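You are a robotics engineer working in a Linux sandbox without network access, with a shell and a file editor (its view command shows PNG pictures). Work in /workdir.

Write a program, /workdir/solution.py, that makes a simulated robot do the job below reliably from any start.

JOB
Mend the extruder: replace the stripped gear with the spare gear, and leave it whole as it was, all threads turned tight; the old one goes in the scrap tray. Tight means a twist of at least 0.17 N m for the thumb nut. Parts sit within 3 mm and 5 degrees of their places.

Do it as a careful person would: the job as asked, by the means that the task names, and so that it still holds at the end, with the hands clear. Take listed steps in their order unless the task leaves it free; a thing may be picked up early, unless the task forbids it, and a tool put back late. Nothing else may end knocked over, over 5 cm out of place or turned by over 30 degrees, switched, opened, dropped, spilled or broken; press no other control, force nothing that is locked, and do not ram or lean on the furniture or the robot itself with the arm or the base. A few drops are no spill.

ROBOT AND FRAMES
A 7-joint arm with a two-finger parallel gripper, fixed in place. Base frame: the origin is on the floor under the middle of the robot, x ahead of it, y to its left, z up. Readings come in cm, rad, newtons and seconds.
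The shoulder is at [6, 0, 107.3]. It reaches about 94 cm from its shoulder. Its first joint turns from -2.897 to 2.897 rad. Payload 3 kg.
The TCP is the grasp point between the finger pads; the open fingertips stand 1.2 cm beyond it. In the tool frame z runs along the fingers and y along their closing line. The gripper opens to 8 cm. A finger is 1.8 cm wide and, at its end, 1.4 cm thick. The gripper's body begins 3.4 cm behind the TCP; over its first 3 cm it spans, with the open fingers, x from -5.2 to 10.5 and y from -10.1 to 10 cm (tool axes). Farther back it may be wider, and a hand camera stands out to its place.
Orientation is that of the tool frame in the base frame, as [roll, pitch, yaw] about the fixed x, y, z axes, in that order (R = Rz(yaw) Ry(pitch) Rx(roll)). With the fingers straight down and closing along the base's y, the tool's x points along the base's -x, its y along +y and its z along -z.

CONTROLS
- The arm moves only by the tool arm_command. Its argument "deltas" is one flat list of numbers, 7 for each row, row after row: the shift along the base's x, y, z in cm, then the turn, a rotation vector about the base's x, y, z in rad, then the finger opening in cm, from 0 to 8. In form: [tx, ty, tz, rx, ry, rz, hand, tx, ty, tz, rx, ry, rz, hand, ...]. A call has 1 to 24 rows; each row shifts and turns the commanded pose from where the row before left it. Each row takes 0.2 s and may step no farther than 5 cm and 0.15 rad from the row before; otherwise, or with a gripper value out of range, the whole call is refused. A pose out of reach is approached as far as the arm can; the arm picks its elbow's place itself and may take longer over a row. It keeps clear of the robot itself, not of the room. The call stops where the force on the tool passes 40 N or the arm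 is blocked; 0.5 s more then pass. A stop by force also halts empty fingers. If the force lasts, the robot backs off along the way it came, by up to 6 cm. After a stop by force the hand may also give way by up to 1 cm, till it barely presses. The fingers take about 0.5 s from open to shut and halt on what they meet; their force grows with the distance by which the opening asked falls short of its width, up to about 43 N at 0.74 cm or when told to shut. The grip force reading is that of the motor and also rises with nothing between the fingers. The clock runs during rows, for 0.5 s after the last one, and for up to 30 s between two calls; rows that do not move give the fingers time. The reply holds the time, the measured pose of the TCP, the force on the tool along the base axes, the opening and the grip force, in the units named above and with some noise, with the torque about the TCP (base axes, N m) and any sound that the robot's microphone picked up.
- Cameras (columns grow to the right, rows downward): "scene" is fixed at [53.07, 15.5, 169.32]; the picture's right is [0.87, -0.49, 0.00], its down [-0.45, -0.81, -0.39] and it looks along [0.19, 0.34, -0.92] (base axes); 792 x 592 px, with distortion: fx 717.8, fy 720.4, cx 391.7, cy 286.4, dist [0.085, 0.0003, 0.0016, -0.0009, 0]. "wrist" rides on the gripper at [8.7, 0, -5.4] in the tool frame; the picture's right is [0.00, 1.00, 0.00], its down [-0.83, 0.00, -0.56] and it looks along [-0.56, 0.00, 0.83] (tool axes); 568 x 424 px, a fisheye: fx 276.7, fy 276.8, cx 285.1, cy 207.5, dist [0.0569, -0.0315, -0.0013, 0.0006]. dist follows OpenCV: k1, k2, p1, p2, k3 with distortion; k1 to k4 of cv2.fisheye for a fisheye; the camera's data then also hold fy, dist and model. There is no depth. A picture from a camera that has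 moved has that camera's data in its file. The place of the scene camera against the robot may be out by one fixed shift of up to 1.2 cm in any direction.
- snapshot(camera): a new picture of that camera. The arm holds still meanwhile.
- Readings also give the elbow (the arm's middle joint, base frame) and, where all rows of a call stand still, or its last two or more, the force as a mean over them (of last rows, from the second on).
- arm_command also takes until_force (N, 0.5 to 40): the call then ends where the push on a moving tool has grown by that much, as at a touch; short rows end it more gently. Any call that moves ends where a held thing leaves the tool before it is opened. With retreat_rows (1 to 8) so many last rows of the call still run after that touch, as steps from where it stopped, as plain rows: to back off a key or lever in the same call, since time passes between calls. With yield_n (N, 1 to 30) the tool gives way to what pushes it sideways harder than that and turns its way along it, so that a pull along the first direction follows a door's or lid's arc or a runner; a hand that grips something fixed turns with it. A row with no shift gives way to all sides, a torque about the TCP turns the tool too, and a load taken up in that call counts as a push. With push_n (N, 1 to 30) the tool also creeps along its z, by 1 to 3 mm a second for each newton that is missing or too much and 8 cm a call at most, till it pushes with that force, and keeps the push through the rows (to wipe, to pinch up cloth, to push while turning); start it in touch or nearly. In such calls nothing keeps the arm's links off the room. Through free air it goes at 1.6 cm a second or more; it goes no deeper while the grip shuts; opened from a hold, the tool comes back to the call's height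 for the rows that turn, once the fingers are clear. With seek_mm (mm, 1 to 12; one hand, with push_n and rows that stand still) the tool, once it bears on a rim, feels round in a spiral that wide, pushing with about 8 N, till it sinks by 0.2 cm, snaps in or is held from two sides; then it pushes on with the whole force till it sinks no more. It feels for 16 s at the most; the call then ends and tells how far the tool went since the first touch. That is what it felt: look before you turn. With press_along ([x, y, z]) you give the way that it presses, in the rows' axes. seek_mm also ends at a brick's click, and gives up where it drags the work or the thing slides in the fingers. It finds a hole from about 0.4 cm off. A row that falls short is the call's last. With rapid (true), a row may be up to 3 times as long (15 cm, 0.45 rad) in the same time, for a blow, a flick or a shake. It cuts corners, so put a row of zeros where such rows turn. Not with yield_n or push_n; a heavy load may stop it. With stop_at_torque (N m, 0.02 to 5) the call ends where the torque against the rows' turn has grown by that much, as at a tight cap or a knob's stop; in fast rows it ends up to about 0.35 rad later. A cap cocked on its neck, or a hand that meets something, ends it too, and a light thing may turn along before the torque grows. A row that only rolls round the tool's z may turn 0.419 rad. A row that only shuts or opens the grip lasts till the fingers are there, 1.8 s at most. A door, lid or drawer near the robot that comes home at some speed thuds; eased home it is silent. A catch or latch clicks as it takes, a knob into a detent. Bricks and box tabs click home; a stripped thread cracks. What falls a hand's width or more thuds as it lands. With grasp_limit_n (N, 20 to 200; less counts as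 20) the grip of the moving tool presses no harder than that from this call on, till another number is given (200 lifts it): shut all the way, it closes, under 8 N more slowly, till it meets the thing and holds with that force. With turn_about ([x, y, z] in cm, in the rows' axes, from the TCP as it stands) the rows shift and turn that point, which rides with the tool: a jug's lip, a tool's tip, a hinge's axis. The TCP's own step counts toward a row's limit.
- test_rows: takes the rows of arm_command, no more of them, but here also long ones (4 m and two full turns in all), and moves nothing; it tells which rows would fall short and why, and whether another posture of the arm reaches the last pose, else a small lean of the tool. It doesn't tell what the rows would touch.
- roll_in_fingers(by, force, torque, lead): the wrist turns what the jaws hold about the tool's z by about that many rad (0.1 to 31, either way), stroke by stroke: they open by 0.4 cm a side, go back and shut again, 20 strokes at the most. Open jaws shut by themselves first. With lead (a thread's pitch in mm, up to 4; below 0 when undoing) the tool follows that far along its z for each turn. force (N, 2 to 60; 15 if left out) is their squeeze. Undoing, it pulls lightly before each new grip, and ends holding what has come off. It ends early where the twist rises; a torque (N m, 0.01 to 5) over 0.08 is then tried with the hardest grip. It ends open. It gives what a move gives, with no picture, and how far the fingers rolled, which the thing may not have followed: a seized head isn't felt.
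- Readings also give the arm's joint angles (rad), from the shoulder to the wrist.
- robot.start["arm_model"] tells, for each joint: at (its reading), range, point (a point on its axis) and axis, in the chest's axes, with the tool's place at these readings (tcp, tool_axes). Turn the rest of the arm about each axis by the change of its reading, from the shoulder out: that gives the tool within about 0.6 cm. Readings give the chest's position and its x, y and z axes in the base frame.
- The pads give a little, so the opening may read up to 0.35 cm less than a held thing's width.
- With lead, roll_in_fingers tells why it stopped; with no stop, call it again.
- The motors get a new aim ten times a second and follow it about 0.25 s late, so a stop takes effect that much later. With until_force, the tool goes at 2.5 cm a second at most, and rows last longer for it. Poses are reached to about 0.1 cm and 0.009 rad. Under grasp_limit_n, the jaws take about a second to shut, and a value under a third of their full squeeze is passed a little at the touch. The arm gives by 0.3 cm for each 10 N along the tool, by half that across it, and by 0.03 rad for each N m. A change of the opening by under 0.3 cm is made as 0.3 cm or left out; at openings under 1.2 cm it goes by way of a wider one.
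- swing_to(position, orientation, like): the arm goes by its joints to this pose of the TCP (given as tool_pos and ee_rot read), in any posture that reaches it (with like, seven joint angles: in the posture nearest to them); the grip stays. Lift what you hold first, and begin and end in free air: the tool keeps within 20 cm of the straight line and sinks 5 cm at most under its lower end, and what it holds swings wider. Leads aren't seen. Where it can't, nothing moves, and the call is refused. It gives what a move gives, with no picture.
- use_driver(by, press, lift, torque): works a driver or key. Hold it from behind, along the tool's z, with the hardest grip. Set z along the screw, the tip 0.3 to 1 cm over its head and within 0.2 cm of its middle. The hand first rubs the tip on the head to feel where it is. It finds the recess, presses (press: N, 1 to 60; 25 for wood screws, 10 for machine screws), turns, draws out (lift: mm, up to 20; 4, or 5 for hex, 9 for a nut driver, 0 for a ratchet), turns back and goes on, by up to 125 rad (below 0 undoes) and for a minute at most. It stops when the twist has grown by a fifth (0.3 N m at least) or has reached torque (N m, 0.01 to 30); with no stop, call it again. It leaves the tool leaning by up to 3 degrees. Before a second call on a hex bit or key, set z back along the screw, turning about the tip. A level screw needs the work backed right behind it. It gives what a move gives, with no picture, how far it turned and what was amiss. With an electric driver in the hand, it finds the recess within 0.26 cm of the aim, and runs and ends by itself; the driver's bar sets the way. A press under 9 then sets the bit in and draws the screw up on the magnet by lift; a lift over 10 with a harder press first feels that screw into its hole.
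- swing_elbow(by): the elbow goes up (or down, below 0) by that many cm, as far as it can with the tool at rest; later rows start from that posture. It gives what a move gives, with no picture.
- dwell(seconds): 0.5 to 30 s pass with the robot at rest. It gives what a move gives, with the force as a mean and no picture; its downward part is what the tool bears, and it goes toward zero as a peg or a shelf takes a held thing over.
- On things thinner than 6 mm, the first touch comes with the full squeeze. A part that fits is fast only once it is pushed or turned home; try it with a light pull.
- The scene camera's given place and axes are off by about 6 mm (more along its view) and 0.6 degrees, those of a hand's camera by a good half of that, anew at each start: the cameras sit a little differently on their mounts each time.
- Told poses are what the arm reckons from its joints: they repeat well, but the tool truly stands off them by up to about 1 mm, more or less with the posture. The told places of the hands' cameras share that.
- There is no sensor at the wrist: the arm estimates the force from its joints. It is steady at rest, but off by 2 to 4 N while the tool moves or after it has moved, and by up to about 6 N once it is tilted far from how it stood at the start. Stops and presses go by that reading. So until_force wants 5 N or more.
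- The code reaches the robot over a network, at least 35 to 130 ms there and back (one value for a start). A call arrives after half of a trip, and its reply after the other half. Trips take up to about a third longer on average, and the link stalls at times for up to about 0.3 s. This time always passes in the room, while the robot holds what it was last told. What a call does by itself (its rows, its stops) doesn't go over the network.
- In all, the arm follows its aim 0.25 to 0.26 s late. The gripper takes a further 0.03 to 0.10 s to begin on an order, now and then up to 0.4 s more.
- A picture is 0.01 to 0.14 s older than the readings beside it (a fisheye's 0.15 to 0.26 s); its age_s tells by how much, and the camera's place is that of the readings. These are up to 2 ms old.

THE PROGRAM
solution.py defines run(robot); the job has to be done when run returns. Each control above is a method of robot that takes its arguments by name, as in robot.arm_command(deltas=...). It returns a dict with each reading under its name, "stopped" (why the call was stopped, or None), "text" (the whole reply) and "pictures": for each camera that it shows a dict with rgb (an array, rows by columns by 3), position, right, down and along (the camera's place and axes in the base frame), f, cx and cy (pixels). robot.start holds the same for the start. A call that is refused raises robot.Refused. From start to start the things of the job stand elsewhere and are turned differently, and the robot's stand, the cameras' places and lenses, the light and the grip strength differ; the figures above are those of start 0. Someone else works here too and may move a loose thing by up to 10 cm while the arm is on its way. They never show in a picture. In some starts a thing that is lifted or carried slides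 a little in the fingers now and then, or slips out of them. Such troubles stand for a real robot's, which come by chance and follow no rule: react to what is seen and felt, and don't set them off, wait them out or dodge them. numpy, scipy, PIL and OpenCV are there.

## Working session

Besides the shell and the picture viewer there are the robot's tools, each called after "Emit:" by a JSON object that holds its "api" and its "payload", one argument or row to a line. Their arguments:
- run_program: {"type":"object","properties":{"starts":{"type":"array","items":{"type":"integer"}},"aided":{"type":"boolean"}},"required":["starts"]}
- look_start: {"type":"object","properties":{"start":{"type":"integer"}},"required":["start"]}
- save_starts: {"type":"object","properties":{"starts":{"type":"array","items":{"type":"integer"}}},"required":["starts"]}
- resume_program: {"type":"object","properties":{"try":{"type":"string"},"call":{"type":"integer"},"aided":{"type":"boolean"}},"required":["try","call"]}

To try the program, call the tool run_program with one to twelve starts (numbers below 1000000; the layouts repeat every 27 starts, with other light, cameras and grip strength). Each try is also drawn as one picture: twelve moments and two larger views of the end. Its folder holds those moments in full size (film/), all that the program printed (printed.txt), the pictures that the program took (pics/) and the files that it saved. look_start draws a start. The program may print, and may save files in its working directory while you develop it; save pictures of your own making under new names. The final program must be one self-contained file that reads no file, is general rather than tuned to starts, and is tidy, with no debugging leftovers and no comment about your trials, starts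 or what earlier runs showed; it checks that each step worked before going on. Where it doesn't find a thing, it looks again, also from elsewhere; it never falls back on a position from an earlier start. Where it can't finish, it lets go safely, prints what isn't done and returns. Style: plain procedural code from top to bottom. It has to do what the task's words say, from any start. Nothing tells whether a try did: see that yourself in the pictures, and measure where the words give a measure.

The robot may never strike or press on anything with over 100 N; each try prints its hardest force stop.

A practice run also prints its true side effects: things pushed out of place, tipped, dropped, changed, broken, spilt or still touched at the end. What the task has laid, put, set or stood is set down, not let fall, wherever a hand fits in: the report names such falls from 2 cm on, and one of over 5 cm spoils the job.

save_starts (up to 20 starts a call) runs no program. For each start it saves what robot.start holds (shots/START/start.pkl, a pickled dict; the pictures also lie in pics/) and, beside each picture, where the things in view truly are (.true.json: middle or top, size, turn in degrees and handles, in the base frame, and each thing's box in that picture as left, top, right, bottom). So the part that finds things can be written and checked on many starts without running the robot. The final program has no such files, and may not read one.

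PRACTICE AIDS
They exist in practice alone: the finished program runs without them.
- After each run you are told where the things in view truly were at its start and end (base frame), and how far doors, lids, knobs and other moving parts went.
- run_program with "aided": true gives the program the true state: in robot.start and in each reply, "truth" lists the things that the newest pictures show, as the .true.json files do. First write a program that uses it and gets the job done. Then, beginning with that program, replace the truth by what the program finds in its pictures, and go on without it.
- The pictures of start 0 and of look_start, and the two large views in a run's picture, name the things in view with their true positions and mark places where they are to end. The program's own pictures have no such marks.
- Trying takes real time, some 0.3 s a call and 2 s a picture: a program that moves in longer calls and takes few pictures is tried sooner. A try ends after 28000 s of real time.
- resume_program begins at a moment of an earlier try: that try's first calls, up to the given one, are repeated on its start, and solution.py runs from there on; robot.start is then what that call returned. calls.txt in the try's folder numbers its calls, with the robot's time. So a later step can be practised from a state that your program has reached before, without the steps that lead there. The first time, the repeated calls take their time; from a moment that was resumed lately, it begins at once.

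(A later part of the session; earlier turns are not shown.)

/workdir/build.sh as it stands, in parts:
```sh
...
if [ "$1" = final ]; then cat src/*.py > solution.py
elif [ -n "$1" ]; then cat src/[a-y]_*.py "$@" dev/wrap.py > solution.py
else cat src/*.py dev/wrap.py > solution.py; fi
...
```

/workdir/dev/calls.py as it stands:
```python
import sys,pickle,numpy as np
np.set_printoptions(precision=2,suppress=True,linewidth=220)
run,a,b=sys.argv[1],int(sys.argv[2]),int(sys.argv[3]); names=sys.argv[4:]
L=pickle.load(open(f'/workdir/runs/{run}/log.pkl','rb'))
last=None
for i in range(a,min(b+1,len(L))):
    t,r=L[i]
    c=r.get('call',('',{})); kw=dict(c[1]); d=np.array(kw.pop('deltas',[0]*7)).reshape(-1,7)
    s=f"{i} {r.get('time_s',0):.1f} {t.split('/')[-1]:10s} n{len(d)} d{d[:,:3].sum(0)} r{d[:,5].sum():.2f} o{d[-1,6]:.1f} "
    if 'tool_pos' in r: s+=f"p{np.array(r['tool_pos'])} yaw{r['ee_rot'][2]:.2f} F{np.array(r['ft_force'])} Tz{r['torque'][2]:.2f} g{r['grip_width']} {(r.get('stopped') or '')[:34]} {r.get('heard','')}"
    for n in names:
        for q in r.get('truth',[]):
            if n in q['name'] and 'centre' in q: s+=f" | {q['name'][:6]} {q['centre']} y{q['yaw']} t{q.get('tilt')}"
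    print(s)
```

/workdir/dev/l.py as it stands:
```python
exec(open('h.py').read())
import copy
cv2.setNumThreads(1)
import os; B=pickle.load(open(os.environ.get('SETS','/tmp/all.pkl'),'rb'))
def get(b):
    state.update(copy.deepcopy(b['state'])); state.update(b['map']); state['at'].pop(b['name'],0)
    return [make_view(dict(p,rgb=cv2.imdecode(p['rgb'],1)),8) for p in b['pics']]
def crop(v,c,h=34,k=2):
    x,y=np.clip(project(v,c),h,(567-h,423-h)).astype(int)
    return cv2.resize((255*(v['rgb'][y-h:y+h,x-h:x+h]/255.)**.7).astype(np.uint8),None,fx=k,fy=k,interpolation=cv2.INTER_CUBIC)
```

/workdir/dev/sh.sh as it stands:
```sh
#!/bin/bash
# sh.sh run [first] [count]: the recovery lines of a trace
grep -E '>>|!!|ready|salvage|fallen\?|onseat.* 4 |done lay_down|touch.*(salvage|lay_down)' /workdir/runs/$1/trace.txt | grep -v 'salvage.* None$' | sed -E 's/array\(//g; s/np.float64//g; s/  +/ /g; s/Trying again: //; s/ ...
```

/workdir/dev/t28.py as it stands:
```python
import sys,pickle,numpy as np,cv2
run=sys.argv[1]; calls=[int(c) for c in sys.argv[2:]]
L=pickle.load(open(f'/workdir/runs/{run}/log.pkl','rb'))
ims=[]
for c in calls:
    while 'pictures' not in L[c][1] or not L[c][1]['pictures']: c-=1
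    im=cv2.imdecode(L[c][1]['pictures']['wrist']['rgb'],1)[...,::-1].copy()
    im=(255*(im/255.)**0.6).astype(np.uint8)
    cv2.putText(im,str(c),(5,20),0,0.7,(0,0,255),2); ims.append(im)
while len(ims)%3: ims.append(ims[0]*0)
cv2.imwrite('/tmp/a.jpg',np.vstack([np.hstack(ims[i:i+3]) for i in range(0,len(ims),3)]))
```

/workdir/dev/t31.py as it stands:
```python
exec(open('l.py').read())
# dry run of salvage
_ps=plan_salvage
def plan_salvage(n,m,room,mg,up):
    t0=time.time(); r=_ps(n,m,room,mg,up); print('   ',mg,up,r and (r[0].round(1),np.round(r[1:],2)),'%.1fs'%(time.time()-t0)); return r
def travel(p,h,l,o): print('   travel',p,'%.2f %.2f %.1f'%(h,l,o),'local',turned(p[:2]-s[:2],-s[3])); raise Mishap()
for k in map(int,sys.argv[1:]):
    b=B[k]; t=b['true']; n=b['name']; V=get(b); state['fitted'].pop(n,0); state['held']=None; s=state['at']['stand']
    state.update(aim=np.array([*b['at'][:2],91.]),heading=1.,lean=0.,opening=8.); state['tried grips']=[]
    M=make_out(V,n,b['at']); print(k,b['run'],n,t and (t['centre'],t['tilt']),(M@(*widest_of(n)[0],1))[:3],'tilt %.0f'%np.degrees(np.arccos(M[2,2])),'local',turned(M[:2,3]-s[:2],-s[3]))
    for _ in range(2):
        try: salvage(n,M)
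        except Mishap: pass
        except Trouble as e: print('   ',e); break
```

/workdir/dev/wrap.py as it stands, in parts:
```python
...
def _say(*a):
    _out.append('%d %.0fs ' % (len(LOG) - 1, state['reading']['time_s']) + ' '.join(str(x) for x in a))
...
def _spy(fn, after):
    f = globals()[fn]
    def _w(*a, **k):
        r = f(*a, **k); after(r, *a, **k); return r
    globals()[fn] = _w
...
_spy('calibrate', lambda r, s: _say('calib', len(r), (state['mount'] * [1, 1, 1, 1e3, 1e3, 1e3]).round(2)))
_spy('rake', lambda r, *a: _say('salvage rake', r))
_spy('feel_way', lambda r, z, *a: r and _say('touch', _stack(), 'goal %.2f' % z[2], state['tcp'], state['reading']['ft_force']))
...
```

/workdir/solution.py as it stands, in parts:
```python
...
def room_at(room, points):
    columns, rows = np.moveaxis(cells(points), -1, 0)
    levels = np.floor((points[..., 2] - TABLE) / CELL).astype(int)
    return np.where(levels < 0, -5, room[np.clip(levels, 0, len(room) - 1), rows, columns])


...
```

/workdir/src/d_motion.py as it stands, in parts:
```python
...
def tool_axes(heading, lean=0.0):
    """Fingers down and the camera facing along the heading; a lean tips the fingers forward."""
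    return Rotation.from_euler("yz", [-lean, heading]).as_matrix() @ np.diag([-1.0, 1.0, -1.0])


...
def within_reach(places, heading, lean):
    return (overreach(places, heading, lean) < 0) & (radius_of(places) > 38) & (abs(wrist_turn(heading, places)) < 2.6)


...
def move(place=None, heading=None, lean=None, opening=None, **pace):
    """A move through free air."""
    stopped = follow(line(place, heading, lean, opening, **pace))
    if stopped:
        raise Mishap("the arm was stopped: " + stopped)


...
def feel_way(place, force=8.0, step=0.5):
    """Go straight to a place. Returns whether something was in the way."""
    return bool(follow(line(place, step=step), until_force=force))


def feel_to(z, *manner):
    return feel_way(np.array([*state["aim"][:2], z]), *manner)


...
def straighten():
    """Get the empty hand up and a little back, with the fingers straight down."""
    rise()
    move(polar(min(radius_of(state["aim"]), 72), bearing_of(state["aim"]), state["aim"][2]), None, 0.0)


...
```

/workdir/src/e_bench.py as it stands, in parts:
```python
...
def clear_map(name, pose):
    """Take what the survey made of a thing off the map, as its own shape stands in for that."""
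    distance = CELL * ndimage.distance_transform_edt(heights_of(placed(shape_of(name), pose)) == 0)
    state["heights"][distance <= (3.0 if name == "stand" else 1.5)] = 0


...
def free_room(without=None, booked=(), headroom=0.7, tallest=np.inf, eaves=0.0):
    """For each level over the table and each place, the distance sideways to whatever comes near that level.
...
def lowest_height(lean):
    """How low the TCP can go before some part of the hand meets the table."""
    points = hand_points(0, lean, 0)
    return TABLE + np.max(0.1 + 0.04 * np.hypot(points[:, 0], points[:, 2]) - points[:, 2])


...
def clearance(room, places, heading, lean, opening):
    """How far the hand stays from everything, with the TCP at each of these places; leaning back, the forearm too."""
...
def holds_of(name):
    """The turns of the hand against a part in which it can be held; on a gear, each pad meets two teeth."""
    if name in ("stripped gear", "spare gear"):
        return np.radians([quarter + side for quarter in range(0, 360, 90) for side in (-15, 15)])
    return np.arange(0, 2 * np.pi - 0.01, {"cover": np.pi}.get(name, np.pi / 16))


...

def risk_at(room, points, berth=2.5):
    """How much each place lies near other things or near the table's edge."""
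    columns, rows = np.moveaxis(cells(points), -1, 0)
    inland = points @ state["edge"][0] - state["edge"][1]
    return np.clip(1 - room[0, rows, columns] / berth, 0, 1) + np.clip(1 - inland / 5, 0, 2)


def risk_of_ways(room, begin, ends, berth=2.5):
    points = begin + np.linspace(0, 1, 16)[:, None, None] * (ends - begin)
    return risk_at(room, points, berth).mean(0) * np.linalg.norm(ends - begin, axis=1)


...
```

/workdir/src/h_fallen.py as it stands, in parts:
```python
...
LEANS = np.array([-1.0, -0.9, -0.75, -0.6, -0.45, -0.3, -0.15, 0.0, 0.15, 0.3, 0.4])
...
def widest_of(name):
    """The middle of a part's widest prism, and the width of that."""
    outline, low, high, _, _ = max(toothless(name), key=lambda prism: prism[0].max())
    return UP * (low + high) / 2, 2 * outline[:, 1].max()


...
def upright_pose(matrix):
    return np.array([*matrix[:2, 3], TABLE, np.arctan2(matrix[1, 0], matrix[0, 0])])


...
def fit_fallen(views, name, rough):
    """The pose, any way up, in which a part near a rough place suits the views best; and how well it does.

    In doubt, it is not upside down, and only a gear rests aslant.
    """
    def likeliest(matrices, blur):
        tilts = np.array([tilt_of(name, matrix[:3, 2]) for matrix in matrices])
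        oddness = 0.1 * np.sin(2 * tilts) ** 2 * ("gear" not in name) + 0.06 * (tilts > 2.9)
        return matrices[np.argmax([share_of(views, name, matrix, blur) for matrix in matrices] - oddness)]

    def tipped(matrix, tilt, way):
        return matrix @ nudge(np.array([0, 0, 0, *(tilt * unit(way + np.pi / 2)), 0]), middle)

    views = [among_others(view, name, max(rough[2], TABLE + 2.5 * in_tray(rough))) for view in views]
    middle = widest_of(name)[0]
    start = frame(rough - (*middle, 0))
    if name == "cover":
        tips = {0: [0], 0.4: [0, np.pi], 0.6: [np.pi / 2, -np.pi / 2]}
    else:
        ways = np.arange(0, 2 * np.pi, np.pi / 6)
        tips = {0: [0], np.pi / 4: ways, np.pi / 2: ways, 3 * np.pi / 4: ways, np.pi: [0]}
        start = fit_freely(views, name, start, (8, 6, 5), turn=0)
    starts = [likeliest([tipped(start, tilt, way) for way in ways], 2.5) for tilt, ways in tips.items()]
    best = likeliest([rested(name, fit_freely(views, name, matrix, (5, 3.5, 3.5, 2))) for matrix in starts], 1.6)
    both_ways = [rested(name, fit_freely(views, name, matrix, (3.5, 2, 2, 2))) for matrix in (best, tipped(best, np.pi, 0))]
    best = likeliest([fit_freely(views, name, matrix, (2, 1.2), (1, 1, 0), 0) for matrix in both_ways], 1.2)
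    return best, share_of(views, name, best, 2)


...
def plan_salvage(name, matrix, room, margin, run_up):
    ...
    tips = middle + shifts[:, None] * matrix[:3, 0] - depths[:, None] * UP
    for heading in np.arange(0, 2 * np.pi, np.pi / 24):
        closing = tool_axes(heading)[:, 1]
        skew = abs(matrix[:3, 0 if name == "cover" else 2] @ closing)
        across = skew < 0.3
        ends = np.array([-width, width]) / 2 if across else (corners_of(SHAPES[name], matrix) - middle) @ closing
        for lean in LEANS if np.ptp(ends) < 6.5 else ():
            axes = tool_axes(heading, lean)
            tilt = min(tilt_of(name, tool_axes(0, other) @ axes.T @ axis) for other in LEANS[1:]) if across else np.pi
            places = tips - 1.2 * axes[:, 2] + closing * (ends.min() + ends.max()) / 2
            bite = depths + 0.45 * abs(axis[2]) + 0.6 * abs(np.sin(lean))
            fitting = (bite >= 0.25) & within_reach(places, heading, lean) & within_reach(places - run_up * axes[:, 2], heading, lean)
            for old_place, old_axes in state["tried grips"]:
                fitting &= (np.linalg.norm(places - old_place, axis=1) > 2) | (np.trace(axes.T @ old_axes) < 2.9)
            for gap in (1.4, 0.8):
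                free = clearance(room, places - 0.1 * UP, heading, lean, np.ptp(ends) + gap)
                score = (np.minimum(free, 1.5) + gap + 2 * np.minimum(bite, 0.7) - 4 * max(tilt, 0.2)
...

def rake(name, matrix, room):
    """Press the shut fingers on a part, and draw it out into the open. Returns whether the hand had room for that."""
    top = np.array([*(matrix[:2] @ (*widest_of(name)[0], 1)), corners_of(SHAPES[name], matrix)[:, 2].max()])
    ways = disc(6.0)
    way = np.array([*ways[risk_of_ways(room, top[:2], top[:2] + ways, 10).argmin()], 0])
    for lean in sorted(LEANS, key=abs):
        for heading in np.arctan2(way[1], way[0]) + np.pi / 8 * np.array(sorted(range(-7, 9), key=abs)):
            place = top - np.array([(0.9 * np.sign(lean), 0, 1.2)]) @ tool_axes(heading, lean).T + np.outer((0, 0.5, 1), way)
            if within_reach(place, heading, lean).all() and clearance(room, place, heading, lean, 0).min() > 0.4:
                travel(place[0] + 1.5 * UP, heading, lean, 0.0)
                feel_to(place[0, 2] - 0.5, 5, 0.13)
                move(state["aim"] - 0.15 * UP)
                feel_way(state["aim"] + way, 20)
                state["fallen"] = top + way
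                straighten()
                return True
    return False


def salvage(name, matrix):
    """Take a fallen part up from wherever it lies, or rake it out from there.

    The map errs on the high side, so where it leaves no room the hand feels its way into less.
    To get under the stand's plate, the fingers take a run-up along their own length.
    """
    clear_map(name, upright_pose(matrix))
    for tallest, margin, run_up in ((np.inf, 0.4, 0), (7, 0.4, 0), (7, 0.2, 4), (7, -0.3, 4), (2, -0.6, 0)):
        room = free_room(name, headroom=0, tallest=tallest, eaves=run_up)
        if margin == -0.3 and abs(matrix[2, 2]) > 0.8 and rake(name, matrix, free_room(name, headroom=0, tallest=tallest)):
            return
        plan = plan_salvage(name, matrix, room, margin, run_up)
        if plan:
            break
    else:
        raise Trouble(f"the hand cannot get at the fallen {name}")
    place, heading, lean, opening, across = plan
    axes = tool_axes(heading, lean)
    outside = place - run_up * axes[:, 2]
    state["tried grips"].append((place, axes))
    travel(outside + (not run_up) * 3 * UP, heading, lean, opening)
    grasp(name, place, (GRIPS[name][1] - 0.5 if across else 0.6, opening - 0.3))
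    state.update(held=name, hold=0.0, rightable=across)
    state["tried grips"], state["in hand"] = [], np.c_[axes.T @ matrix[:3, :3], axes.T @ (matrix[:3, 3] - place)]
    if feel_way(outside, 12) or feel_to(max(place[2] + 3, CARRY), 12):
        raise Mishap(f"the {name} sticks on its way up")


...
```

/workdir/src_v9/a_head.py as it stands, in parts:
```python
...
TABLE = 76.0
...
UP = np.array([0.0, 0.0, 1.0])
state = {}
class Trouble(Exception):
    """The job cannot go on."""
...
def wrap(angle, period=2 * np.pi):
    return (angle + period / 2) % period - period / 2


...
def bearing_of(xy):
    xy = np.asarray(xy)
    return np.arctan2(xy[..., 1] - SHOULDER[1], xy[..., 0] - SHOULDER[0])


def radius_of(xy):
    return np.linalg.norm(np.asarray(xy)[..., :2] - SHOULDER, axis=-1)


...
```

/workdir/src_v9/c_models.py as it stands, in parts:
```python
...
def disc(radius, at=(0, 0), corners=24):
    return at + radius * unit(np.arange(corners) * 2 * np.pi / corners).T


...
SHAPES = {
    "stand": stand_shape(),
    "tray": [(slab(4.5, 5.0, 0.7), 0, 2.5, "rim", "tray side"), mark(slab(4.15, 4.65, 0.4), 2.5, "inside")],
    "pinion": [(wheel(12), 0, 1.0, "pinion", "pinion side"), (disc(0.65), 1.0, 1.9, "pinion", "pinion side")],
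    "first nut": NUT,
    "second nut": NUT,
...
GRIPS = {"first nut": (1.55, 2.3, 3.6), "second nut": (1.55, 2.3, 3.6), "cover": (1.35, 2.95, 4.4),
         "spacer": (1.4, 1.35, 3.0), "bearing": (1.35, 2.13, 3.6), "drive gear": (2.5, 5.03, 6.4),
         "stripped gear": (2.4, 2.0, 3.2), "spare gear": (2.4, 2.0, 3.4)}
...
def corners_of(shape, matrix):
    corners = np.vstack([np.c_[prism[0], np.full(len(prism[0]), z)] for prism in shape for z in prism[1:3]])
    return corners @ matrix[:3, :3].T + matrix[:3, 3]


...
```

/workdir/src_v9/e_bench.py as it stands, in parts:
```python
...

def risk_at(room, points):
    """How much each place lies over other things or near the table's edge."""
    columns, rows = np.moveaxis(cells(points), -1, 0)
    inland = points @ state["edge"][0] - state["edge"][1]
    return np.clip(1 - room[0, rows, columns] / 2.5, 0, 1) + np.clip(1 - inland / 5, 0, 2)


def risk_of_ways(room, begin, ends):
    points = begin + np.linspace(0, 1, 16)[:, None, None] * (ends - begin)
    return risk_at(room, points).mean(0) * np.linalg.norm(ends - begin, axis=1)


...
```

```bash
cd /workdir; dev/sh.sh 028_start224 1 40 | grep -v onseat | cut -c1-150 | head -22; cd dev; python3 calls.py 028_start224 18 34 | cut -c1-170; python3 t28.py 028_start224 40 42 44 70 72 74
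```

```text
10 406s fallen? cover [53.5 49.8 76.8 1.8] -> [53.5 49.9 76.4] tilt 0 share 0.90 TRUE [53.5, 49.9, 76.4] tilt 180
10 406s ready? cover False
18 437s touch retrieve/salvage/rake/feel_to goal 77.75 [54.06 50.02 78.24] [2.2, 1.4, 1.0]
22 444s salvage rake True
31 459s fallen? cover [48.3 46.9 76.8 1.8] -> [48.4 46.9 76.5] tilt 2 share 0.90 TRUE [48.4, 46.9, 76.4] tilt 180
31 459s ready? cover False
31 459s salvage cover 0.4 0 ([50.3, 40.5, 77.7]), [1.7, 0.4, 4.4, 1. ]))
43 485s !! retrieve/salvage/feel_to/feel_way stopped in row 23: the held thing left the tool;  {'heard': 'thud'}
43 490s >> the cover slipped from the fingers.
55 511s fallen? cover [49.1 47.7 76.8 1.7] -> [49.2 47.5 76.4] tilt 0 share 0.92 TRUE [49.2, 47.5, 76.4] tilt 180
65 538s fallen? cover [49.2 47.5 76.8 1.7] -> [49.3 47.6 76.4] tilt 180 share 0.91 TRUE [49.2, 47.5, 76.4] tilt 180
65 538s ready? cover False
65 538s salvage cover 0.4 0 ([50. , 40.9, 77.6]), [1.7, 0.4, 4.4, 1. ]))
77 564s !! retrieve/salvage/feel_to/feel_way stopped in row 15: the held thing left the tool;  {}
77 568s >> the cover slipped from the fingers.
89 591s fallen? cover [50.4 46.9 76.8 1.9] -> [50.3 47.1 77. ] tilt 158 share 0.42 TRUE [50.2, 46.9, 77.5] tilt 90
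108 628s fallen? cover [50.3 46.8 76.8 1.9] -> [50.1 46.9 77.3] tilt 35 share 0.38 TRUE [50.2, 46.9, 77.5] tilt 90
108 628s fallen? cover [41.5 61.6 86.5 0.3] -> [41.8 60.8 86.8] tilt 24 share 0.18 TRUE [50.2, 46.9, 77.5] tilt 90
127 675s fallen? cover [76.7 50. 85. 1. ] -> [76.9 50. 84.9] tilt 172 share 0.04 TRUE [50.2, 46.9, 77.5] tilt 90
127 675s fallen? cover [82.7 49.6 76.8 1. ] -> [82.4 49.5 77.9] tilt 13 share 0.08 TRUE [50.2, 46.9, 77.5] tilt 90
146 722s fallen? cover [82.3 51.2 80.5 0.6] -> [83. 51.3 79.9] tilt 10 share 0.09 TRUE [50.2, 46.9, 77.5] tilt 90
146 722s fallen? cover [80.7 51.2 83.5 0.5] -> [79.9 51.6 83. ] tilt 12 share 0.07 TRUE [50.2, 46.9, 77.5] tilt 90
18 436.9 feel_way   n16 d[ 0.  0. -2.] r0.00 o0.0 p[54.06 50.02 78.24] yaw-3.01 F[2.2 1.4 1. ] Tz0.08 g0.0 stopped in row 15: the force on th 
19 437.9 move       n1 d[ 0.    0.   -0.15] r0.00 o0.0 p[54.06 50.02 78.24] yaw-3.01 F[2.9 1.6 2.2] Tz0.05 g0.0  
20 440.9 feel_way   n12 d[-5.2 -3.   0. ] r0.00 o0.0 p[48.83 47.   78.26] yaw-3.01 F[4.1 3.1 2.7] Tz-0.13 g0.0  
21 442.7 move       n6 d[ 0.    0.   12.91] r0.00 o0.0 p[48.78 47.02 90.94] yaw-3.01 F[ 1.7  2.2 -1.3] Tz-0.04 g0.0  
22 444.0 move       n3 d[0. 0. 0.] r0.00 o0.0 p[48.76 47.01 91.03] yaw-3.01 F[ 2.2  1.8 -0.5] Tz-0.04 g0.0  
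23 446.6 move       n10 d[-2.07  1.17  1.  ] r-0.79 o8.0 p[46.79 48.18 92.01] yaw2.48 F[1.7 0.7 0. ] Tz-0.19 g7.98  
24 0.0 look       n1 d[0 0 0] r0.00 o0.0 
25 450.3 move       n14 d[ 0.09 -2.58  0.  ] r1.40 o8.0 p[46.82 45.56 91.96] yaw-2.41 F[2.4 3.1 0.3] Tz-0.13 g7.98  
26 0.0 look       n1 d[0 0 0] r0.00 o0.0 
27 454.1 move       n15 d[ 2.72 -0.23  0.  ] r1.50 o8.0 p[49.56 45.42 91.96] yaw-0.90 F[0.8 1.6 0.8] Tz-0.10 g7.98  
28 0.0 look       n1 d[0 0 0] r0.00 o0.0 
29 457.9 move       n15 d[0.42 2.7  0.  ] r1.50 o8.0 p[49.99 48.09 92.02] yaw0.59 F[ 1.9  1.1 -0.9] Tz0.01 g7.98  
30 0.0 look       n1 d[0 0 0] r0.00 o0.0 
31 459.1 move       n2 d[0. 0. 0.] r0.00 o8.0 p[49.94 48.1  92.06] yaw0.59 F[ 0.8  1.3 -0.3] Tz-0.14 g7.98  
32 465.8 move       n2 d[ 1.17 -5.74 -1.  ] r0.00 o8.0 p[51.1  42.34 91.05] yaw0.59 F[ 0.7  3.  -0.1] Tz-0.08 g7.98  
33 469.7 move       n16 d[0. 0. 0.] r-2.04 o8.0 p[51.16 42.24 91.01] yaw-1.45 F[2.  1.5 0. ] Tz-0.09 g7.98  
34 470.9 move       n3 d[-0.83 -1.74  0.  ] r0.00 o4.4 p[50.31 40.58 91.02] yaw-1.44 F[ 0.9  0.4 -1.8] Tz-0.12 g6.48  
```

View /tmp/a.jpg

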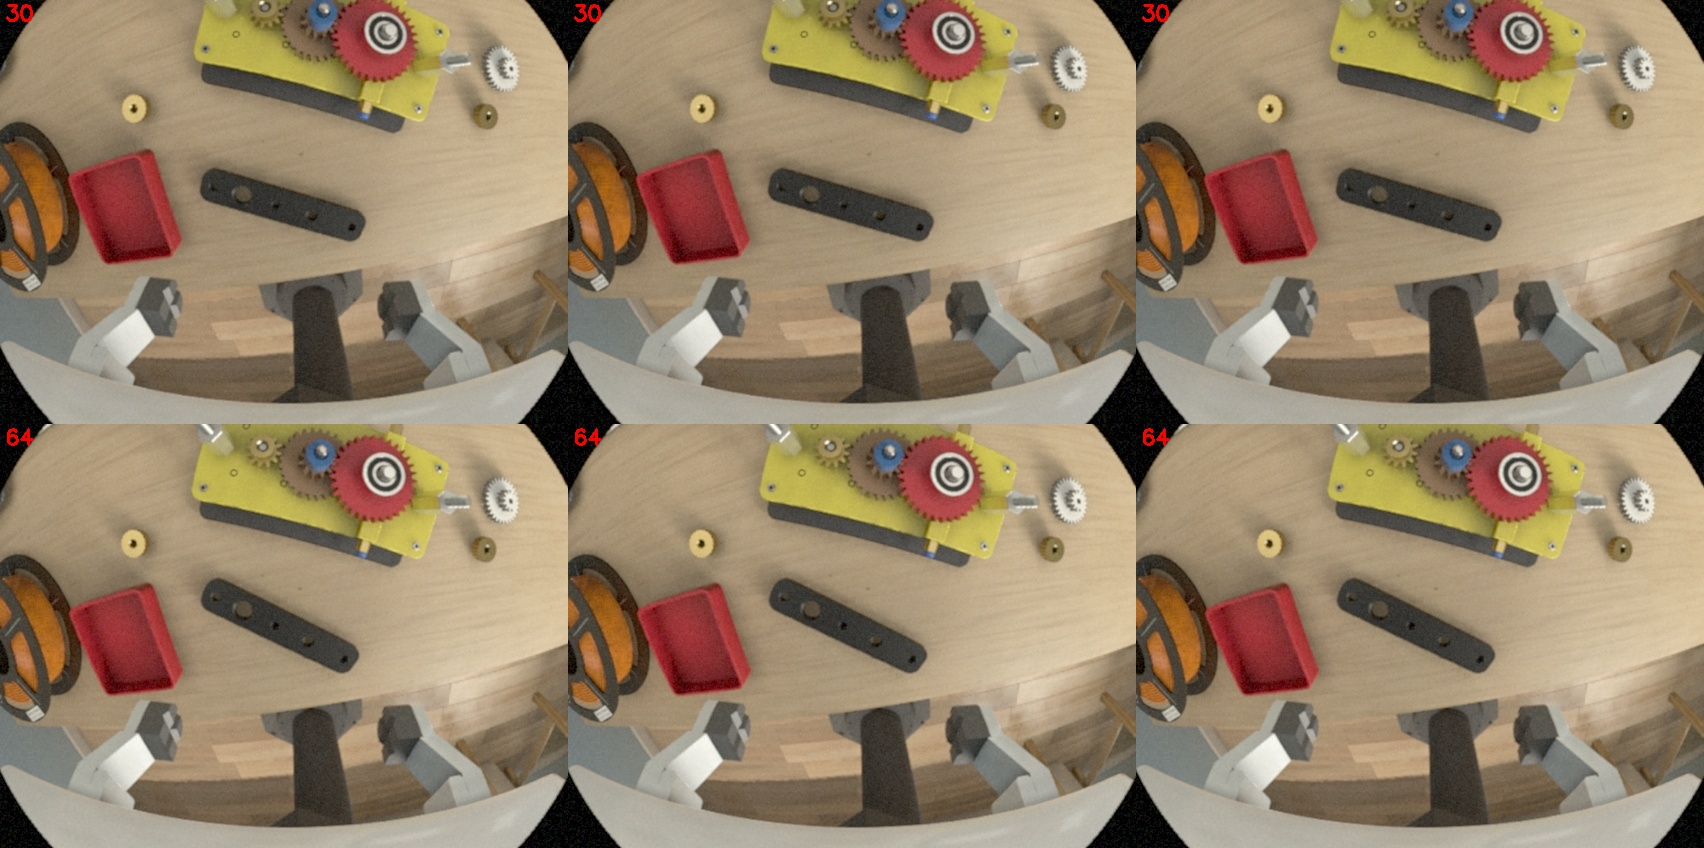

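```bash
cd /workdir; python3 - <<'E'
def sub(f,a,b):
    s=open(f).read(); assert s.count(a)==1,(f,a,s.count(a)); open(f,'w').write(s.replace(a,b))
sub('src/e_bench.py','def risk_at(room, points, berth=2.5):','def risk_at(room, points):')
sub('src/e_bench.py','room[0, rows, columns] / berth','room[0, rows, columns] / 2.5')
sub('src/e_bench.py','def risk_of_ways(room, begin, ends, berth=2.5):','def risk_of_ways(room, begin, ends):')
sub('src/e_bench.py','risk_at(room, points, berth).mean','risk_at(room, points).mean')
sub('src/h_fallen.py','0.6: [np.pi / 2, -np.pi / 2]}','0.6: [np.pi / 2, -np.pi / 2], np.pi / 2: [np.pi / 2]}')
s=open('src/h_fallen.py').read()
a=s.index('def rake(name, matrix, room):'); b=s.index('    place, heading, lean, opening, across = plan')
s=s[:a]+'''def plan_raking(name, matrix):
    """The place, heading and lean for pressing the shut fingers on a part, and the way along which to draw it; or None.

    The way ends where the usual grip is free; a cover that stands on its edge is drawn crosswise, to lay it flat.
    """
    room, yaw = free_room(name, headroom=0, tallest=7), upright_pose(matrix)[3]
    middle = matrix[:3] @ (*widest_of(name)[0], 1)
    top = np.array([*middle[:2], min(corners_of(SHAPES[name], matrix)[:, 2].max(), middle[2] + 1.5)])
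    ways = np.c_[np.vstack([disc(4.0), disc(7.0), disc(10.0)]), np.zeros(72)]
    ends = (top + ways)[:, :2]
    grips = np.c_[ends, np.full(len(ends), TABLE + GRIPS[name][0])]
    free = np.max([clearance(room, grips, yaw + hold, 0.0, GRIPS[name][2]) for hold in holds_of(name)], axis=0)
    costs = (risk_of_ways(room, top[:2], ends) + 6 * risk_at(room, ends) - 3 * np.minimum(free, 2)
             + 0.2 * np.linalg.norm(ways, axis=1) + abs(ways @ matrix[:3, 0] * matrix[2, 1]))
    for k in sorted(np.nonzero((free > 0.7) & (radius_of(ends) < 78))[0], key=lambda k: costs[k])[:4]:
        for lean in sorted(LEANS, key=abs):
            for heading in bearing_of(top) + np.arange(0, 2 * np.pi, np.pi / 12):
                places = top - tool_axes(heading, lean) @ (0.9 * np.sign(lean), 0, 1.2) + np.outer(np.linspace(0, 1, 5), ways[k])
                if within_reach(places, heading, lean).all() and clearance(room, places, heading, lean, 0).min() > 0.6:
                    return places[0], heading, lean, ways[k]
    return None


def rake(name, matrix):
    """Draw a part out into the open under the fingertips. Returns whether the hand had room for that."""
    plan = plan_raking(name, matrix)
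    if plan:
        place, heading, lean, way = plan
        travel(place + 1.5 * UP, heading, lean, 0.0)
        feel_to(max(place[2] - 1.5, lowest_height(lean)), 5, 0.13)
        move(state["aim"] - 0.1 * UP)
        feel_way(state["aim"] + way, 20)
        state["fallen"] = state["tcp"].copy()
        straighten()
    return plan is not None


def salvage(name, matrix):
    """Take a fallen part up from wherever it lies; if it lies flat and low, it may be raked out instead.

    The map errs on the high side, so where it leaves no room the hand feels its way into less.
    To get under the stand's plate, the fingers take a run-up along their own length.
    """
    clear_map(name, upright_pose(matrix))
    low = corners_of(SHAPES[name], matrix)[:, 2].max() < TABLE + 3.5
    for tallest, margin, run_up in ((np.inf, 0.4, 0), (7, 0.4, 0), (7, 0.2, 4), (7, -0.3, 4), (2, -0.6, 0)):
        if low and (name == "cover" or margin < 0 and abs(matrix[2, 2]) > 0.8) and rake(name, matrix):
            return
        plan = plan_salvage(name, matrix, free_room(name, headroom=0, tallest=tallest, eaves=run_up), margin, run_up)
        if plan:
            break
    else:
        raise Trouble(f"the hand cannot get at the fallen {name}")
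'''+s[b:]
open('src/h_fallen.py','w').write(s)
sub('dev/wrap.py',"_spy('rake', lambda r, *a: _say('salvage rake', r))","_spy('plan_raking', lambda r, *a: _say('salvage rake', r))")
E
cd dev; export OMP_NUM_THREADS=1 OPENBLAS_NUM_THREADS=1; python3 mk2.py /tmp/s28.pkl 027_start238 027_start219 027_start234 | tr '|' '\n' | grep cover | head -20 | tr '\n' '|'; sed -i 's/^def travel/_pr=plan_raking\ndef plan_raking(n,m):\n    t0=time.time(); r=_pr(n,m); print("    rake",r,"%.1fs"%(time.time()-t0)); return r\ndef travel/; s/for _ in range(2)/for _ in range(1)/' t31.py;  SETS=/tmp/s27.pkl python3 t31.py 1 61 12
```

```text
 4 238 543 cover ([33.2, 52.2, 76.4], 0) | 5 238 553 cover ([33.2, 52.2, 76.4], 0) | 6 238 586 cover ([57.5, 60.4, 76.4], 0) | 7 238 655 cover ([37.7, 56.6, 76.4], 0) | 8 238 691 cover ([57.5, 60.4, 76.4], 0) | 9 238 760 cover ([47.1, 56.8, 76.4], 0) | 10 238 794 cover ([55.4, 58.0, 76.4], 0) | 11 238 830 cover ([50.4, 57.5, 76.4], 0) | 12 238 966 cover ([52.1, 58.8, 76.4], 0) | 20 219 663 cover ([43.1, 50.3, 76.4], 0) | 21 219 699 cover ([43.4, 50.6, 76.4], 0) | 22 219 736 cover ([38.7, 56.8, 76.4], 0) | 23 219 769 cover ([46.6, 52.0, 76.4], 0) | 24 219 810 cover ([42.5, 51.1, 76.4], 0) | 26 234 246 cover ([58.8, 43.0, 76.9], 4) | 34 234 745 cover ([57.6, 45.8, 76.4], 0) | 35 234 765 cover ([57.6, 45.8, 76.4], 0) | 36 234 785 cover ([57.6, 45.8, 76.4], 0) | 37 234 806 cover ([57.6, 45.8, 76.4], 0) | 38 234 827 cover ([57.6, 45.8, 76.4], 0) |1 027_start224 cover ([53.5, 49.9, 76.4], 180) [53.54 49.89 76.46] tilt 2 local [-0.33 -7.82]
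    rake (array([54.05, 49.9 , 78.33]), np.float64(6.30730319711687), np.float64(0.3), array([-10.,   0.,   0.])) 0.1s
   travel [54.05 49.9  79.83] 6.31 0.30 0.0 local [-0.16 -7.33]
61 027_start234 cover ([57.6, 45.8, 76.4], 0) [57.65 45.83 76.46] tilt 2 local [-0.23 -8.06]
    rake (array([57.81, 46.31, 78.33]), np.float64(1.2493303455646854), np.float64(0.3), array([ -0., -10.,   0.])) 0.1s
   travel [57.81 46.31 79.83] 1.25 0.30 0.0 local [-0.03 -7.61]
12 027_start229 first nut ([58.4, 41.5, 78.1], 90) [58.79 41.76 77.62] tilt 163 local [-6.5  -0.73]
    0.4 0 None 0.4s
    0.4 0 None 0.4s
    0.2 4 None 0.4s
    rake None 0.3s
    -0.3 4 None 0.4s
    rake None 0.3s
    -0.6 0 None 0.4s
    the hand cannot get at the fallen first nut
```

```bash
cd /workdir/dev; export OMP_NUM_THREADS=1 OPENBLAS_NUM_THREADS=1; SETS=/tmp/s28.pkl python3 t31.py 5 7 9 22 | cut -c1-170; cd ..; cat src/*.py dev/res.py dev/wrap.py > solution.py; python3 -m py_compile solution.py
```

```text
5 027_start238 cover ([33.2, 52.2, 76.4], 0) [33.18 52.21 76.45] tilt 2 local [  1.26 -12.48]
    rake (array([33.18, 52.21, 78.1 ]), np.float64(1.090806369018255), np.float64(0.0), array([-2.  , -3.46,  0.  ])) 0.1s
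   travel [33.18 52.21 79.6 ] 1.09 0.00 0.0 local [  1.26 -12.5 ]
7 027_start238 cover ([37.7, 56.6, 76.4], 0) [37.67 56.64 76.56] tilt 5 local [ 5.54 -7.83]
    rake (array([37.67, 57.14, 78.54]), np.float64(1.5845006795357635), np.float64(0.3), array([7., 0., 0.])) 0.1s
   travel [37.67 57.14 80.04] 1.58 0.30 0.0 local [ 5.5  -7.36]
9 027_start238 cover ([47.1, 56.8, 76.4], 0) [47.07 56.83 76.43] tilt 0 local [14.91 -7.23]
    rake (array([47.07, 56.83, 78.07]), np.float64(1.730420832917541), np.float64(0.0), array([4., 0., 0.])) 0.1s
   travel [47.07 56.83 79.57] 1.73 0.00 0.0 local [14.91 -7.23]
22 027_start219 cover ([38.7, 56.8, 76.4], 0) [38.72 56.85 76.48] tilt 179 local [ 6.12 -9.19]
    rake (array([38.97, 57.29, 78.36]), np.float64(1.0485807892764223), np.float64(0.3), array([ 1.81, -6.76,  0.  ])) 0.1s
   travel [38.97 57.29 79.86] 1.05 0.30 0.0 local [ 6.05 -8.68]
```

Emit:
{"api": "resume_program", "payload": {
  "try": "027_start224",
  "call": 168,
  "aided": true
}}

```text
start 224: the program ran to its end; ended at 476 s after 35 calls; force stops 0; side effects: none; picture: runs/029_start224/film.png
truly, at the start (base frame, cm): extruder stand middle [61.1, 52.4, 81.5], turned -69.0 degrees; motor pinion middle [59.7, 55.9, 82.5], turned -69.0 degrees; spare gear middle [71.6, 38.1, 77.0], turned -30.0 degrees; drive gear middle [62.0, 50.0, 82.8], turned -69.0 degrees; axle spacer middle [60.8, 53.1, 84.3], turned -69.0 degrees; thrust bearing middle [62.0, 50.0, 84.5], turned -69.0 degrees; gear cover middle [61.1, 52.4, 85.5], turned -69.0 degrees; thumb nut middle [58.8, 58.4, 86.6], turned -69.0 degrees; thumb nut middle [63.3, 46.4, 86.6], turned -69.0 degrees; stripped gear middle [60.8, 53.1, 82.6], turned -69.0 degrees; scrap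 tray top [39.6, 59.4, 76.4], turned -45.0 degrees; scrap tray middle [39.6, 59.4, 77.2], turned -45.0 degrees; orange filament spool middle [31.1, 73.6, 79.1], turned -30.0 degrees
truly, at the end (base frame, cm): extruder stand middle [61.0, 52.3, 81.5], turned -70.0 degrees; motor pinion middle [59.7, 55.9, 82.5], turned -70.0 degrees; spare gear middle [71.6, 38.1, 77.0], turned -30.0 degrees; drive gear middle [61.9, 49.9, 82.8], turned -70.0 degrees; axle spacer middle [60.7, 53.1, 84.3], turned -70.0 degrees; thrust bearing middle [61.9, 49.9, 84.5], turned -70.0 degrees; gear cover middle [44.4, 49.9, 76.4], turned -74.0 degrees; thumb nut middle [48.8, 62.4, 76.7], turned -132.0 degrees; thumb nut middle [66.4, 36.9, 76.7], turned -15.0 degrees; stripped gear middle [60.7, 53.1, 82.6], turned -70.0 degrees; scrap tray top [38.2, 60.5, 76.4], turned -47.0 degrees; scrap tray middle [38.2, 60.5, 77.2], turned -47.0 degrees; orange filament spool middle [31.1, 73.6, 79.1], turned -30.0 degrees; tangled failed print middle [76.7, 47.1, 76.7], turned -45.0 degrees; kitchen scale tare button middle [44.4, 84.8, 77.9], slid to -0.0 (shut 0.0, open 0.2); extruder leaflet middle [72.1, 75.3, 89.3], turned -45.0 degrees
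truly, parts that move: bed up button slides from 0 (shut) to 2 (open) mm: -0 at the start, -0 to -0 on the way, -0 at the end; bed down button slides from 0 (shut) to 2 (open) mm: -0 at the start, -0 to -0 on the way, -0 at the end; kitchen scale tare button slides from 0 (shut) to 2 (open) mm: -0 at the start, -0 to -0 on the way, -0 at the end
ready
real 76 cpu 19 sim 476 calls 36
```

Emit:
{"api": "resume_program", "payload": {
  "try": "027_start230",
  "call": 285,
  "aided": true
}}

```text
start 230: the program ran to its end; ended at 796 s after 78 calls; force stops 0; side effects: none; picture: runs/030_start230/film.png
truly, at the start (base frame, cm): extruder stand middle [56.8, 60.2, 81.5], turned -54.0 degrees; motor pinion middle [54.6, 63.3, 82.5], turned -54.0 degrees; spare gear middle [58.5, 36.1, 77.0], turned -149.0 degrees; drive gear middle [58.3, 58.1, 82.8], turned -54.0 degrees; axle spacer middle [56.4, 60.8, 84.3], turned -54.0 degrees; thrust bearing middle [58.3, 58.1, 84.5], turned -54.0 degrees; gear cover middle [56.8, 60.2, 85.5], turned -54.0 degrees; thumb nut middle [53.1, 65.4, 86.6], turned -54.0 degrees; thumb nut middle [60.6, 55.0, 86.6], turned -54.0 degrees; stripped gear middle [56.4, 60.8, 82.6], turned -54.0 degrees; scrap tray top [46.3, 48.0, 76.4], turned 125.0 degrees; scrap tray middle [46.3, 48.0, 77.2], turned 125.0 degrees
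truly, at the end (base frame, cm): 
truly, parts that move: kitchen scale tare button slides from 0 (shut) to 2 (open) mm: -0 at the start, -0 to -0 on the way, -0 at the end; bed up button slides from 0 (shut) to 2 (open) mm: -0 at the start, -0 to -0 on the way, -0 at the end; bed down button slides from 0 (shut) to 2 (open) mm: -0 at the start, -0 to -0 on the way, -0 at the end; motors free button slides from 0 (shut) to 2 (open) mm: -0 at the start, -0 to -0 on the way, -0 at the end; home button slides from 0 (shut) to 2 (open) mm: -0 at the start, -0 to -0 on the way, -0 at the end; stop button slides from 0 (shut) to 2 (open) mm: -0 at the start, -0 to -0 on the way, -0 at the end; fan dial turns from -60 (shut) to 60 (open) degrees: -60 at the start, -60 to -60 on the way, -60 at the end; file dial turns from -30 (shut) to 30 (open) degrees: -30 at the start, -30 to -30 on the way, -30 at the end
ready
real 112 cpu 11 sim 795 calls 79
```

```bash
cd /workdir; python3 - <<'E'
def sub(f,a,b):
    s=open(f).read(); assert s.count(a)==1,(f,a,s.count(a)); open(f,'w').write(s.replace(a,b))
sub('src/h_fallen.py','''    room, yaw = free_room(name, headroom=0, tallest=7), upright_pose(matrix)[3]
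    middle = matrix[:3] @ (*widest_of(name)[0], 1)
    top = np.array([*middle[:2], min(corners_of(SHAPES[name], matrix)[:, 2].max(), middle[2] + 1.5)])
''','''    room, yaw = free_room(name, headroom=0, tallest=7), upright_pose(matrix)[3]
    middle, corners = matrix[:3] @ (*widest_of(name)[0], 1), corners_of(SHAPES[name], matrix)
    top = np.array([*middle[:2], min(corners[:, 2].max(), middle[2] + 1.5)])
''')
sub('src/h_fallen.py','''for hold in holds_of(name)], axis=0)
''','''for hold in holds_of(name)], axis=0)
    free = np.minimum(free, room_at(room, corners * (1, 1, 0) + TABLE * UP + ways[:, None]).min(1))
''')
E
cat src/*.py dev/res.py dev/wrap.py > solution.py; python3 -m py_compile solution.py; dev/sh.sh 030_start230 | grep -v onseat; cd dev;  export OMP_NUM_THREADS=1 OPENBLAS_NUM_THREADS=1; SETS=/tmp/s27.pkl python3 t31.py 1 61 | grep rake; SETS=/tmp/s28.pkl python3 t31.py 5 7 9 22 | grep rake
```

```text
10 644s fallen? spacer [52.6 56.6 77.8 0. ] -> [52.7 57. 77.7] tilt 90 share 0.88 
10 644s ready? spacer False
10 644s salvage spacer 0.2 4 ([51.9, 56.6, 78.6]), [ 3.53, -0.75, 3.38, 0. ]))
32 702s done lay_down spacer [68.75 31.09 91.04] 
41 717s fallen? spacer [68.7 32.1 76.8 0. ] -> [68.5 32.1 76.6] tilt 91 share 0.91 TRUE [68.5, 32.2, 76.6] tilt 90
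41 717s ready? spacer False
41 717s salvage spacer 0.4 0 ([68.1, 31.9, 77.6]), [0.39, 0.4 , 2.8 , 1. ]))
65 772s done lay_down spacer [68.77 30.94 90.98] 
74 786s fallen? spacer [68.6 31.4 76.8 0. ] -> [68.7 31.4 76.7] tilt 1 share 0.94 TRUE [68.6, 31.7, 76.9] tilt 156
78 795s ready? spacer True
78 795s >> ready
    rake (array([54.05, 49.9 , 78.33]), np.float64(6.30730319711687), np.float64(0.3), array([-8.66, -5.  ,  0.  ])) 0.1s
    rake (array([57.81, 46.31, 78.33]), np.float64(1.2493303455646854), np.float64(0.3), array([ -0., -10.,   0.])) 0.1s
    rake (array([33.18, 52.21, 78.1 ]), np.float64(1.090806369018255), np.float64(0.0), array([-2.  , -3.46,  0.  ])) 0.1s
    rake (array([37.8 , 57.13, 78.54]), np.float64(1.322701291736614), np.float64(0.3), array([-5.  , -8.66,  0.  ])) 0.1s
    rake (array([47.07, 56.83, 78.07]), np.float64(3.039417771913288), np.float64(0.0), array([3.5 , 6.06, 0.  ])) 0.1s
    rake (array([38.97, 57.29, 78.36]), np.float64(1.0485807892764223), np.float64(0.3), array([ 3.5 , -6.06,  0.  ])) 0.1s
```

Emit:
{"api": "resume_program", "payload": {
  "try": "027_start233",
  "call": 534,
  "aided": true
}}

```text
start 233: the program ran to its end; ended at 1861 s after 356 calls; force stops 0; side effects: fd worn on the floor; fd worn was dropped, not set down; picture: runs/031_start233/film.png
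truly, at the start (base frame, cm): extruder stand middle [64.1, 47.4, 81.5], turned -51.0 degrees; motor pinion middle [61.7, 50.4, 82.5], turned -51.0 degrees; spare gear middle [80.0, 43.1, 77.0], turned 6.0 degrees; drive gear middle [65.7, 45.4, 82.8], turned -51.0 degrees; axle spacer middle [63.6, 48.0, 84.3], turned -51.0 degrees; thrust bearing middle [65.7, 45.4, 84.5], turned -51.0 degrees; gear cover middle [64.1, 47.4, 85.5], turned -51.0 degrees; thumb nut middle [60.1, 52.4, 86.6], turned -51.0 degrees; thumb nut middle [68.1, 42.4, 86.6], turned -51.0 degrees; stripped gear middle [63.6, 48.0, 82.6], turned -51.0 degrees; scrap tray top [50.2, 62.9, 76.4], turned -45.0 degrees
truly, at the end (base frame, cm): 
truly, parts that move: bed up button slides from 0 (shut) to 2 (open) mm: -0 at the start, -0 to -0 on the way, -0 at the end; bed down button slides from 0 (shut) to 2 (open) mm: -0 at the start, -0 to -0 on the way, -0 at the end; motors free button slides from 0 (shut) to 2 (open) mm: -0 at the start, -0 to -0 on the way, -0 at the end; kitchen scale tare button slides from 0 (shut) to 2 (open) mm: -0 at the start, -0 to -0 on the way, -0 at the end; stop button slides from 0 (shut) to 2 (open) mm: -0 at the start, -0 to -0 on the way, -0 at the end; home button slides from 0 (shut) to 2 (open) mm: -0 at the start, -0 to -0 on the way, -0 at the end; fan dial turns from -60 (shut) to 60 (open) degrees: -60 at the start, -60 to -60 on the way, -60 at the end; file dial turns from -30 (shut) to 30 (open) degrees: -30 at the start, -30 to -30 on the way, -30 at the end
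Trying again: the arm was stopped: stopped in row 9: the held thing left the tool; the commanded pose is now the measured one.
Trying again: the stripped gear slipped from the fingers.
Giving up: the stripped gear fell and was not found
real 509 cpu 94 sim 1861 calls 357
```

```bash
cd /workdir; dev/sh.sh 031_start233 1 44 | grep -v onseat | sed -E 's/TRUE.*//' | head -34
```

```text
10 1135s fallen? stripped gear [51.4 63. 77.8 0. ] -> [51.4 63. 77.9] tilt 177 share 0.81 
10 1135s ready? stripped gear False
10 1135s salvage stripped gear 0.4 0 ([51.5, 62.6, 79.5]), [1.83, 0.4 , 5.58, 1. ]))
30 1198s touch retrieve/lay_down/feel_for_table/feel_to goal 78.55 [73.84 28.05 79.27] [-0.7, 1.1, 1.3]
33 1201s done lay_down stripped gear [72.59 27.51 91.04] 
42 1217s fallen? stripped gear [71.7 27.6 77.8 0. ] -> [71.6 27.6 77.5] tilt 178 share 0.78 
42 1217s ready? stripped gear False
42 1217s salvage stripped gear 0.4 0 ([71.3, 27.9, 78.5]), [5.5 , 0.4 , 5.58, 1. ]))
65 1277s touch retrieve/lay_down/feel_for_table/feel_to goal 78.32 [73.95 28.02 79.02] [-1.1, -0.3, -0.1]
68 1281s done lay_down stripped gear [72.52 27.45 91.04] 
78 1302s fallen? stripped gear [76.1 28. 77.8 0. ] -> [76.1 28.1 77.6] tilt 177 share 0.80 
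78 1302s ready? stripped gear False
78 1302s salvage stripped gear 0.4 0 ([75.7, 27.9, 78.6]), [0.52, 0.4 , 5.58, 1. ]))
99 1358s touch retrieve/lay_down/feel_for_table/feel_to goal 78.33 [73.95 27.96 79.07] [-0.9, 0.3, 0.1]
102 1362s done lay_down stripped gear [72.51 27.38 90.94] 
112 1383s fallen? stripped gear [76.1 28. 77.8 0. ] -> [76.1 28. 77.5] tilt 177 share 0.77 
112 1383s ready? stripped gear False
112 1383s salvage stripped gear 0.4 0 ([76.3, 27.5, 78.6]), [1.96, 0.4 , 5.58, 1. ]))
133 1434s touch retrieve/lay_down/feel_for_table/feel_to goal 78.33 [73.96 28.02 79.14] [-0.5, -0.8, 0.9]
136 1438s done lay_down stripped gear [72.54 27.37 91. ] 
146 1459s fallen? stripped gear [76.5 28.8 77.8 0. ] -> [76.4 28.9 77.6] tilt 177 share 0.77 
146 1459s ready? stripped gear False
146 1459s salvage stripped gear 0.4 0 ([76.6, 28.5, 78.6]), [1.83, 0.4 , 5.58, 1. ]))
167 1512s touch retrieve/lay_down/feel_for_table/feel_to goal 78.28 [73.97 28.02 79.02] [-0.8, -1.3, -0.3]
170 1516s done lay_down stripped gear [72.54 27.43 90.99] 
180 1537s fallen? stripped gear [76.5 29.2 76.8 0. ] -> [76.4 29.1 77.6] tilt 177 share 0.83 
180 1537s ready? stripped gear False
180 1537s salvage stripped gear 0.4 0 ([75.9, 28.9, 78.9]), [0.26, 0.4 , 5.58, 1. ]))
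195 1581s !! retrieve/lay_down/travel/move stopped in row 9: the held thing left the tool;  {'heard': 'thud'}
195 1584s >> the arm was stopped: stopped in row 9: the held thing left the tool; .
196 1584s !! recover/feel_to/feel_way None {'heard': 'thud'}
196 1584s >> the stripped gear slipped from the fingers.
197 1584s !! recover/set_grip None {'heard': 'thud'}
247 1668s fallen? stripped gear [42.9 69. 76.8 0. ] -> [42.9 68.6 78.2] tilt 120 share 0.29 
```

```bash
cd /workdir; sed -i 's/^LEANS = .*/LEANS = np.array([-1.1, -1.0, -0.9, -0.75, -0.6, -0.45, -0.3, -0.15, 0.0, 0.15, 0.3, 0.4, 0.5])/; s/for other in LEANS\[1:\]/for other in LEANS[2:]/' src/h_fallen.py; cat src/*.py dev/res.py dev/wrap.py > solution.py; python3 -m py_compile solution.py
```

```text
(no output)
```

Emit:
{"api": "resume_program", "payload": {
  "try": "027_start233",
  "call": 534,
  "aided": true
}}

```text
start 233: the program ran to its end; ended at 1629 s after 214 calls; force stops 0; side effects: none; picture: runs/032_start233/film.png
truly, at the start (base frame, cm): extruder stand middle [64.1, 47.4, 81.5], turned -51.0 degrees; motor pinion middle [61.7, 50.4, 82.5], turned -51.0 degrees; spare gear middle [80.0, 43.1, 77.0], turned 6.0 degrees; drive gear middle [65.7, 45.4, 82.8], turned -51.0 degrees; axle spacer middle [63.6, 48.0, 84.3], turned -51.0 degrees; thrust bearing middle [65.7, 45.4, 84.5], turned -51.0 degrees; gear cover middle [64.1, 47.4, 85.5], turned -51.0 degrees; thumb nut middle [60.1, 52.4, 86.6], turned -51.0 degrees; thumb nut middle [68.1, 42.4, 86.6], turned -51.0 degrees; stripped gear middle [63.6, 48.0, 82.6], turned -51.0 degrees; scrap tray top [50.2, 62.9, 76.4], turned -45.0 degrees
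truly, at the end (base frame, cm): 
ready
real 373 cpu 93 sim 1629 calls 215
```

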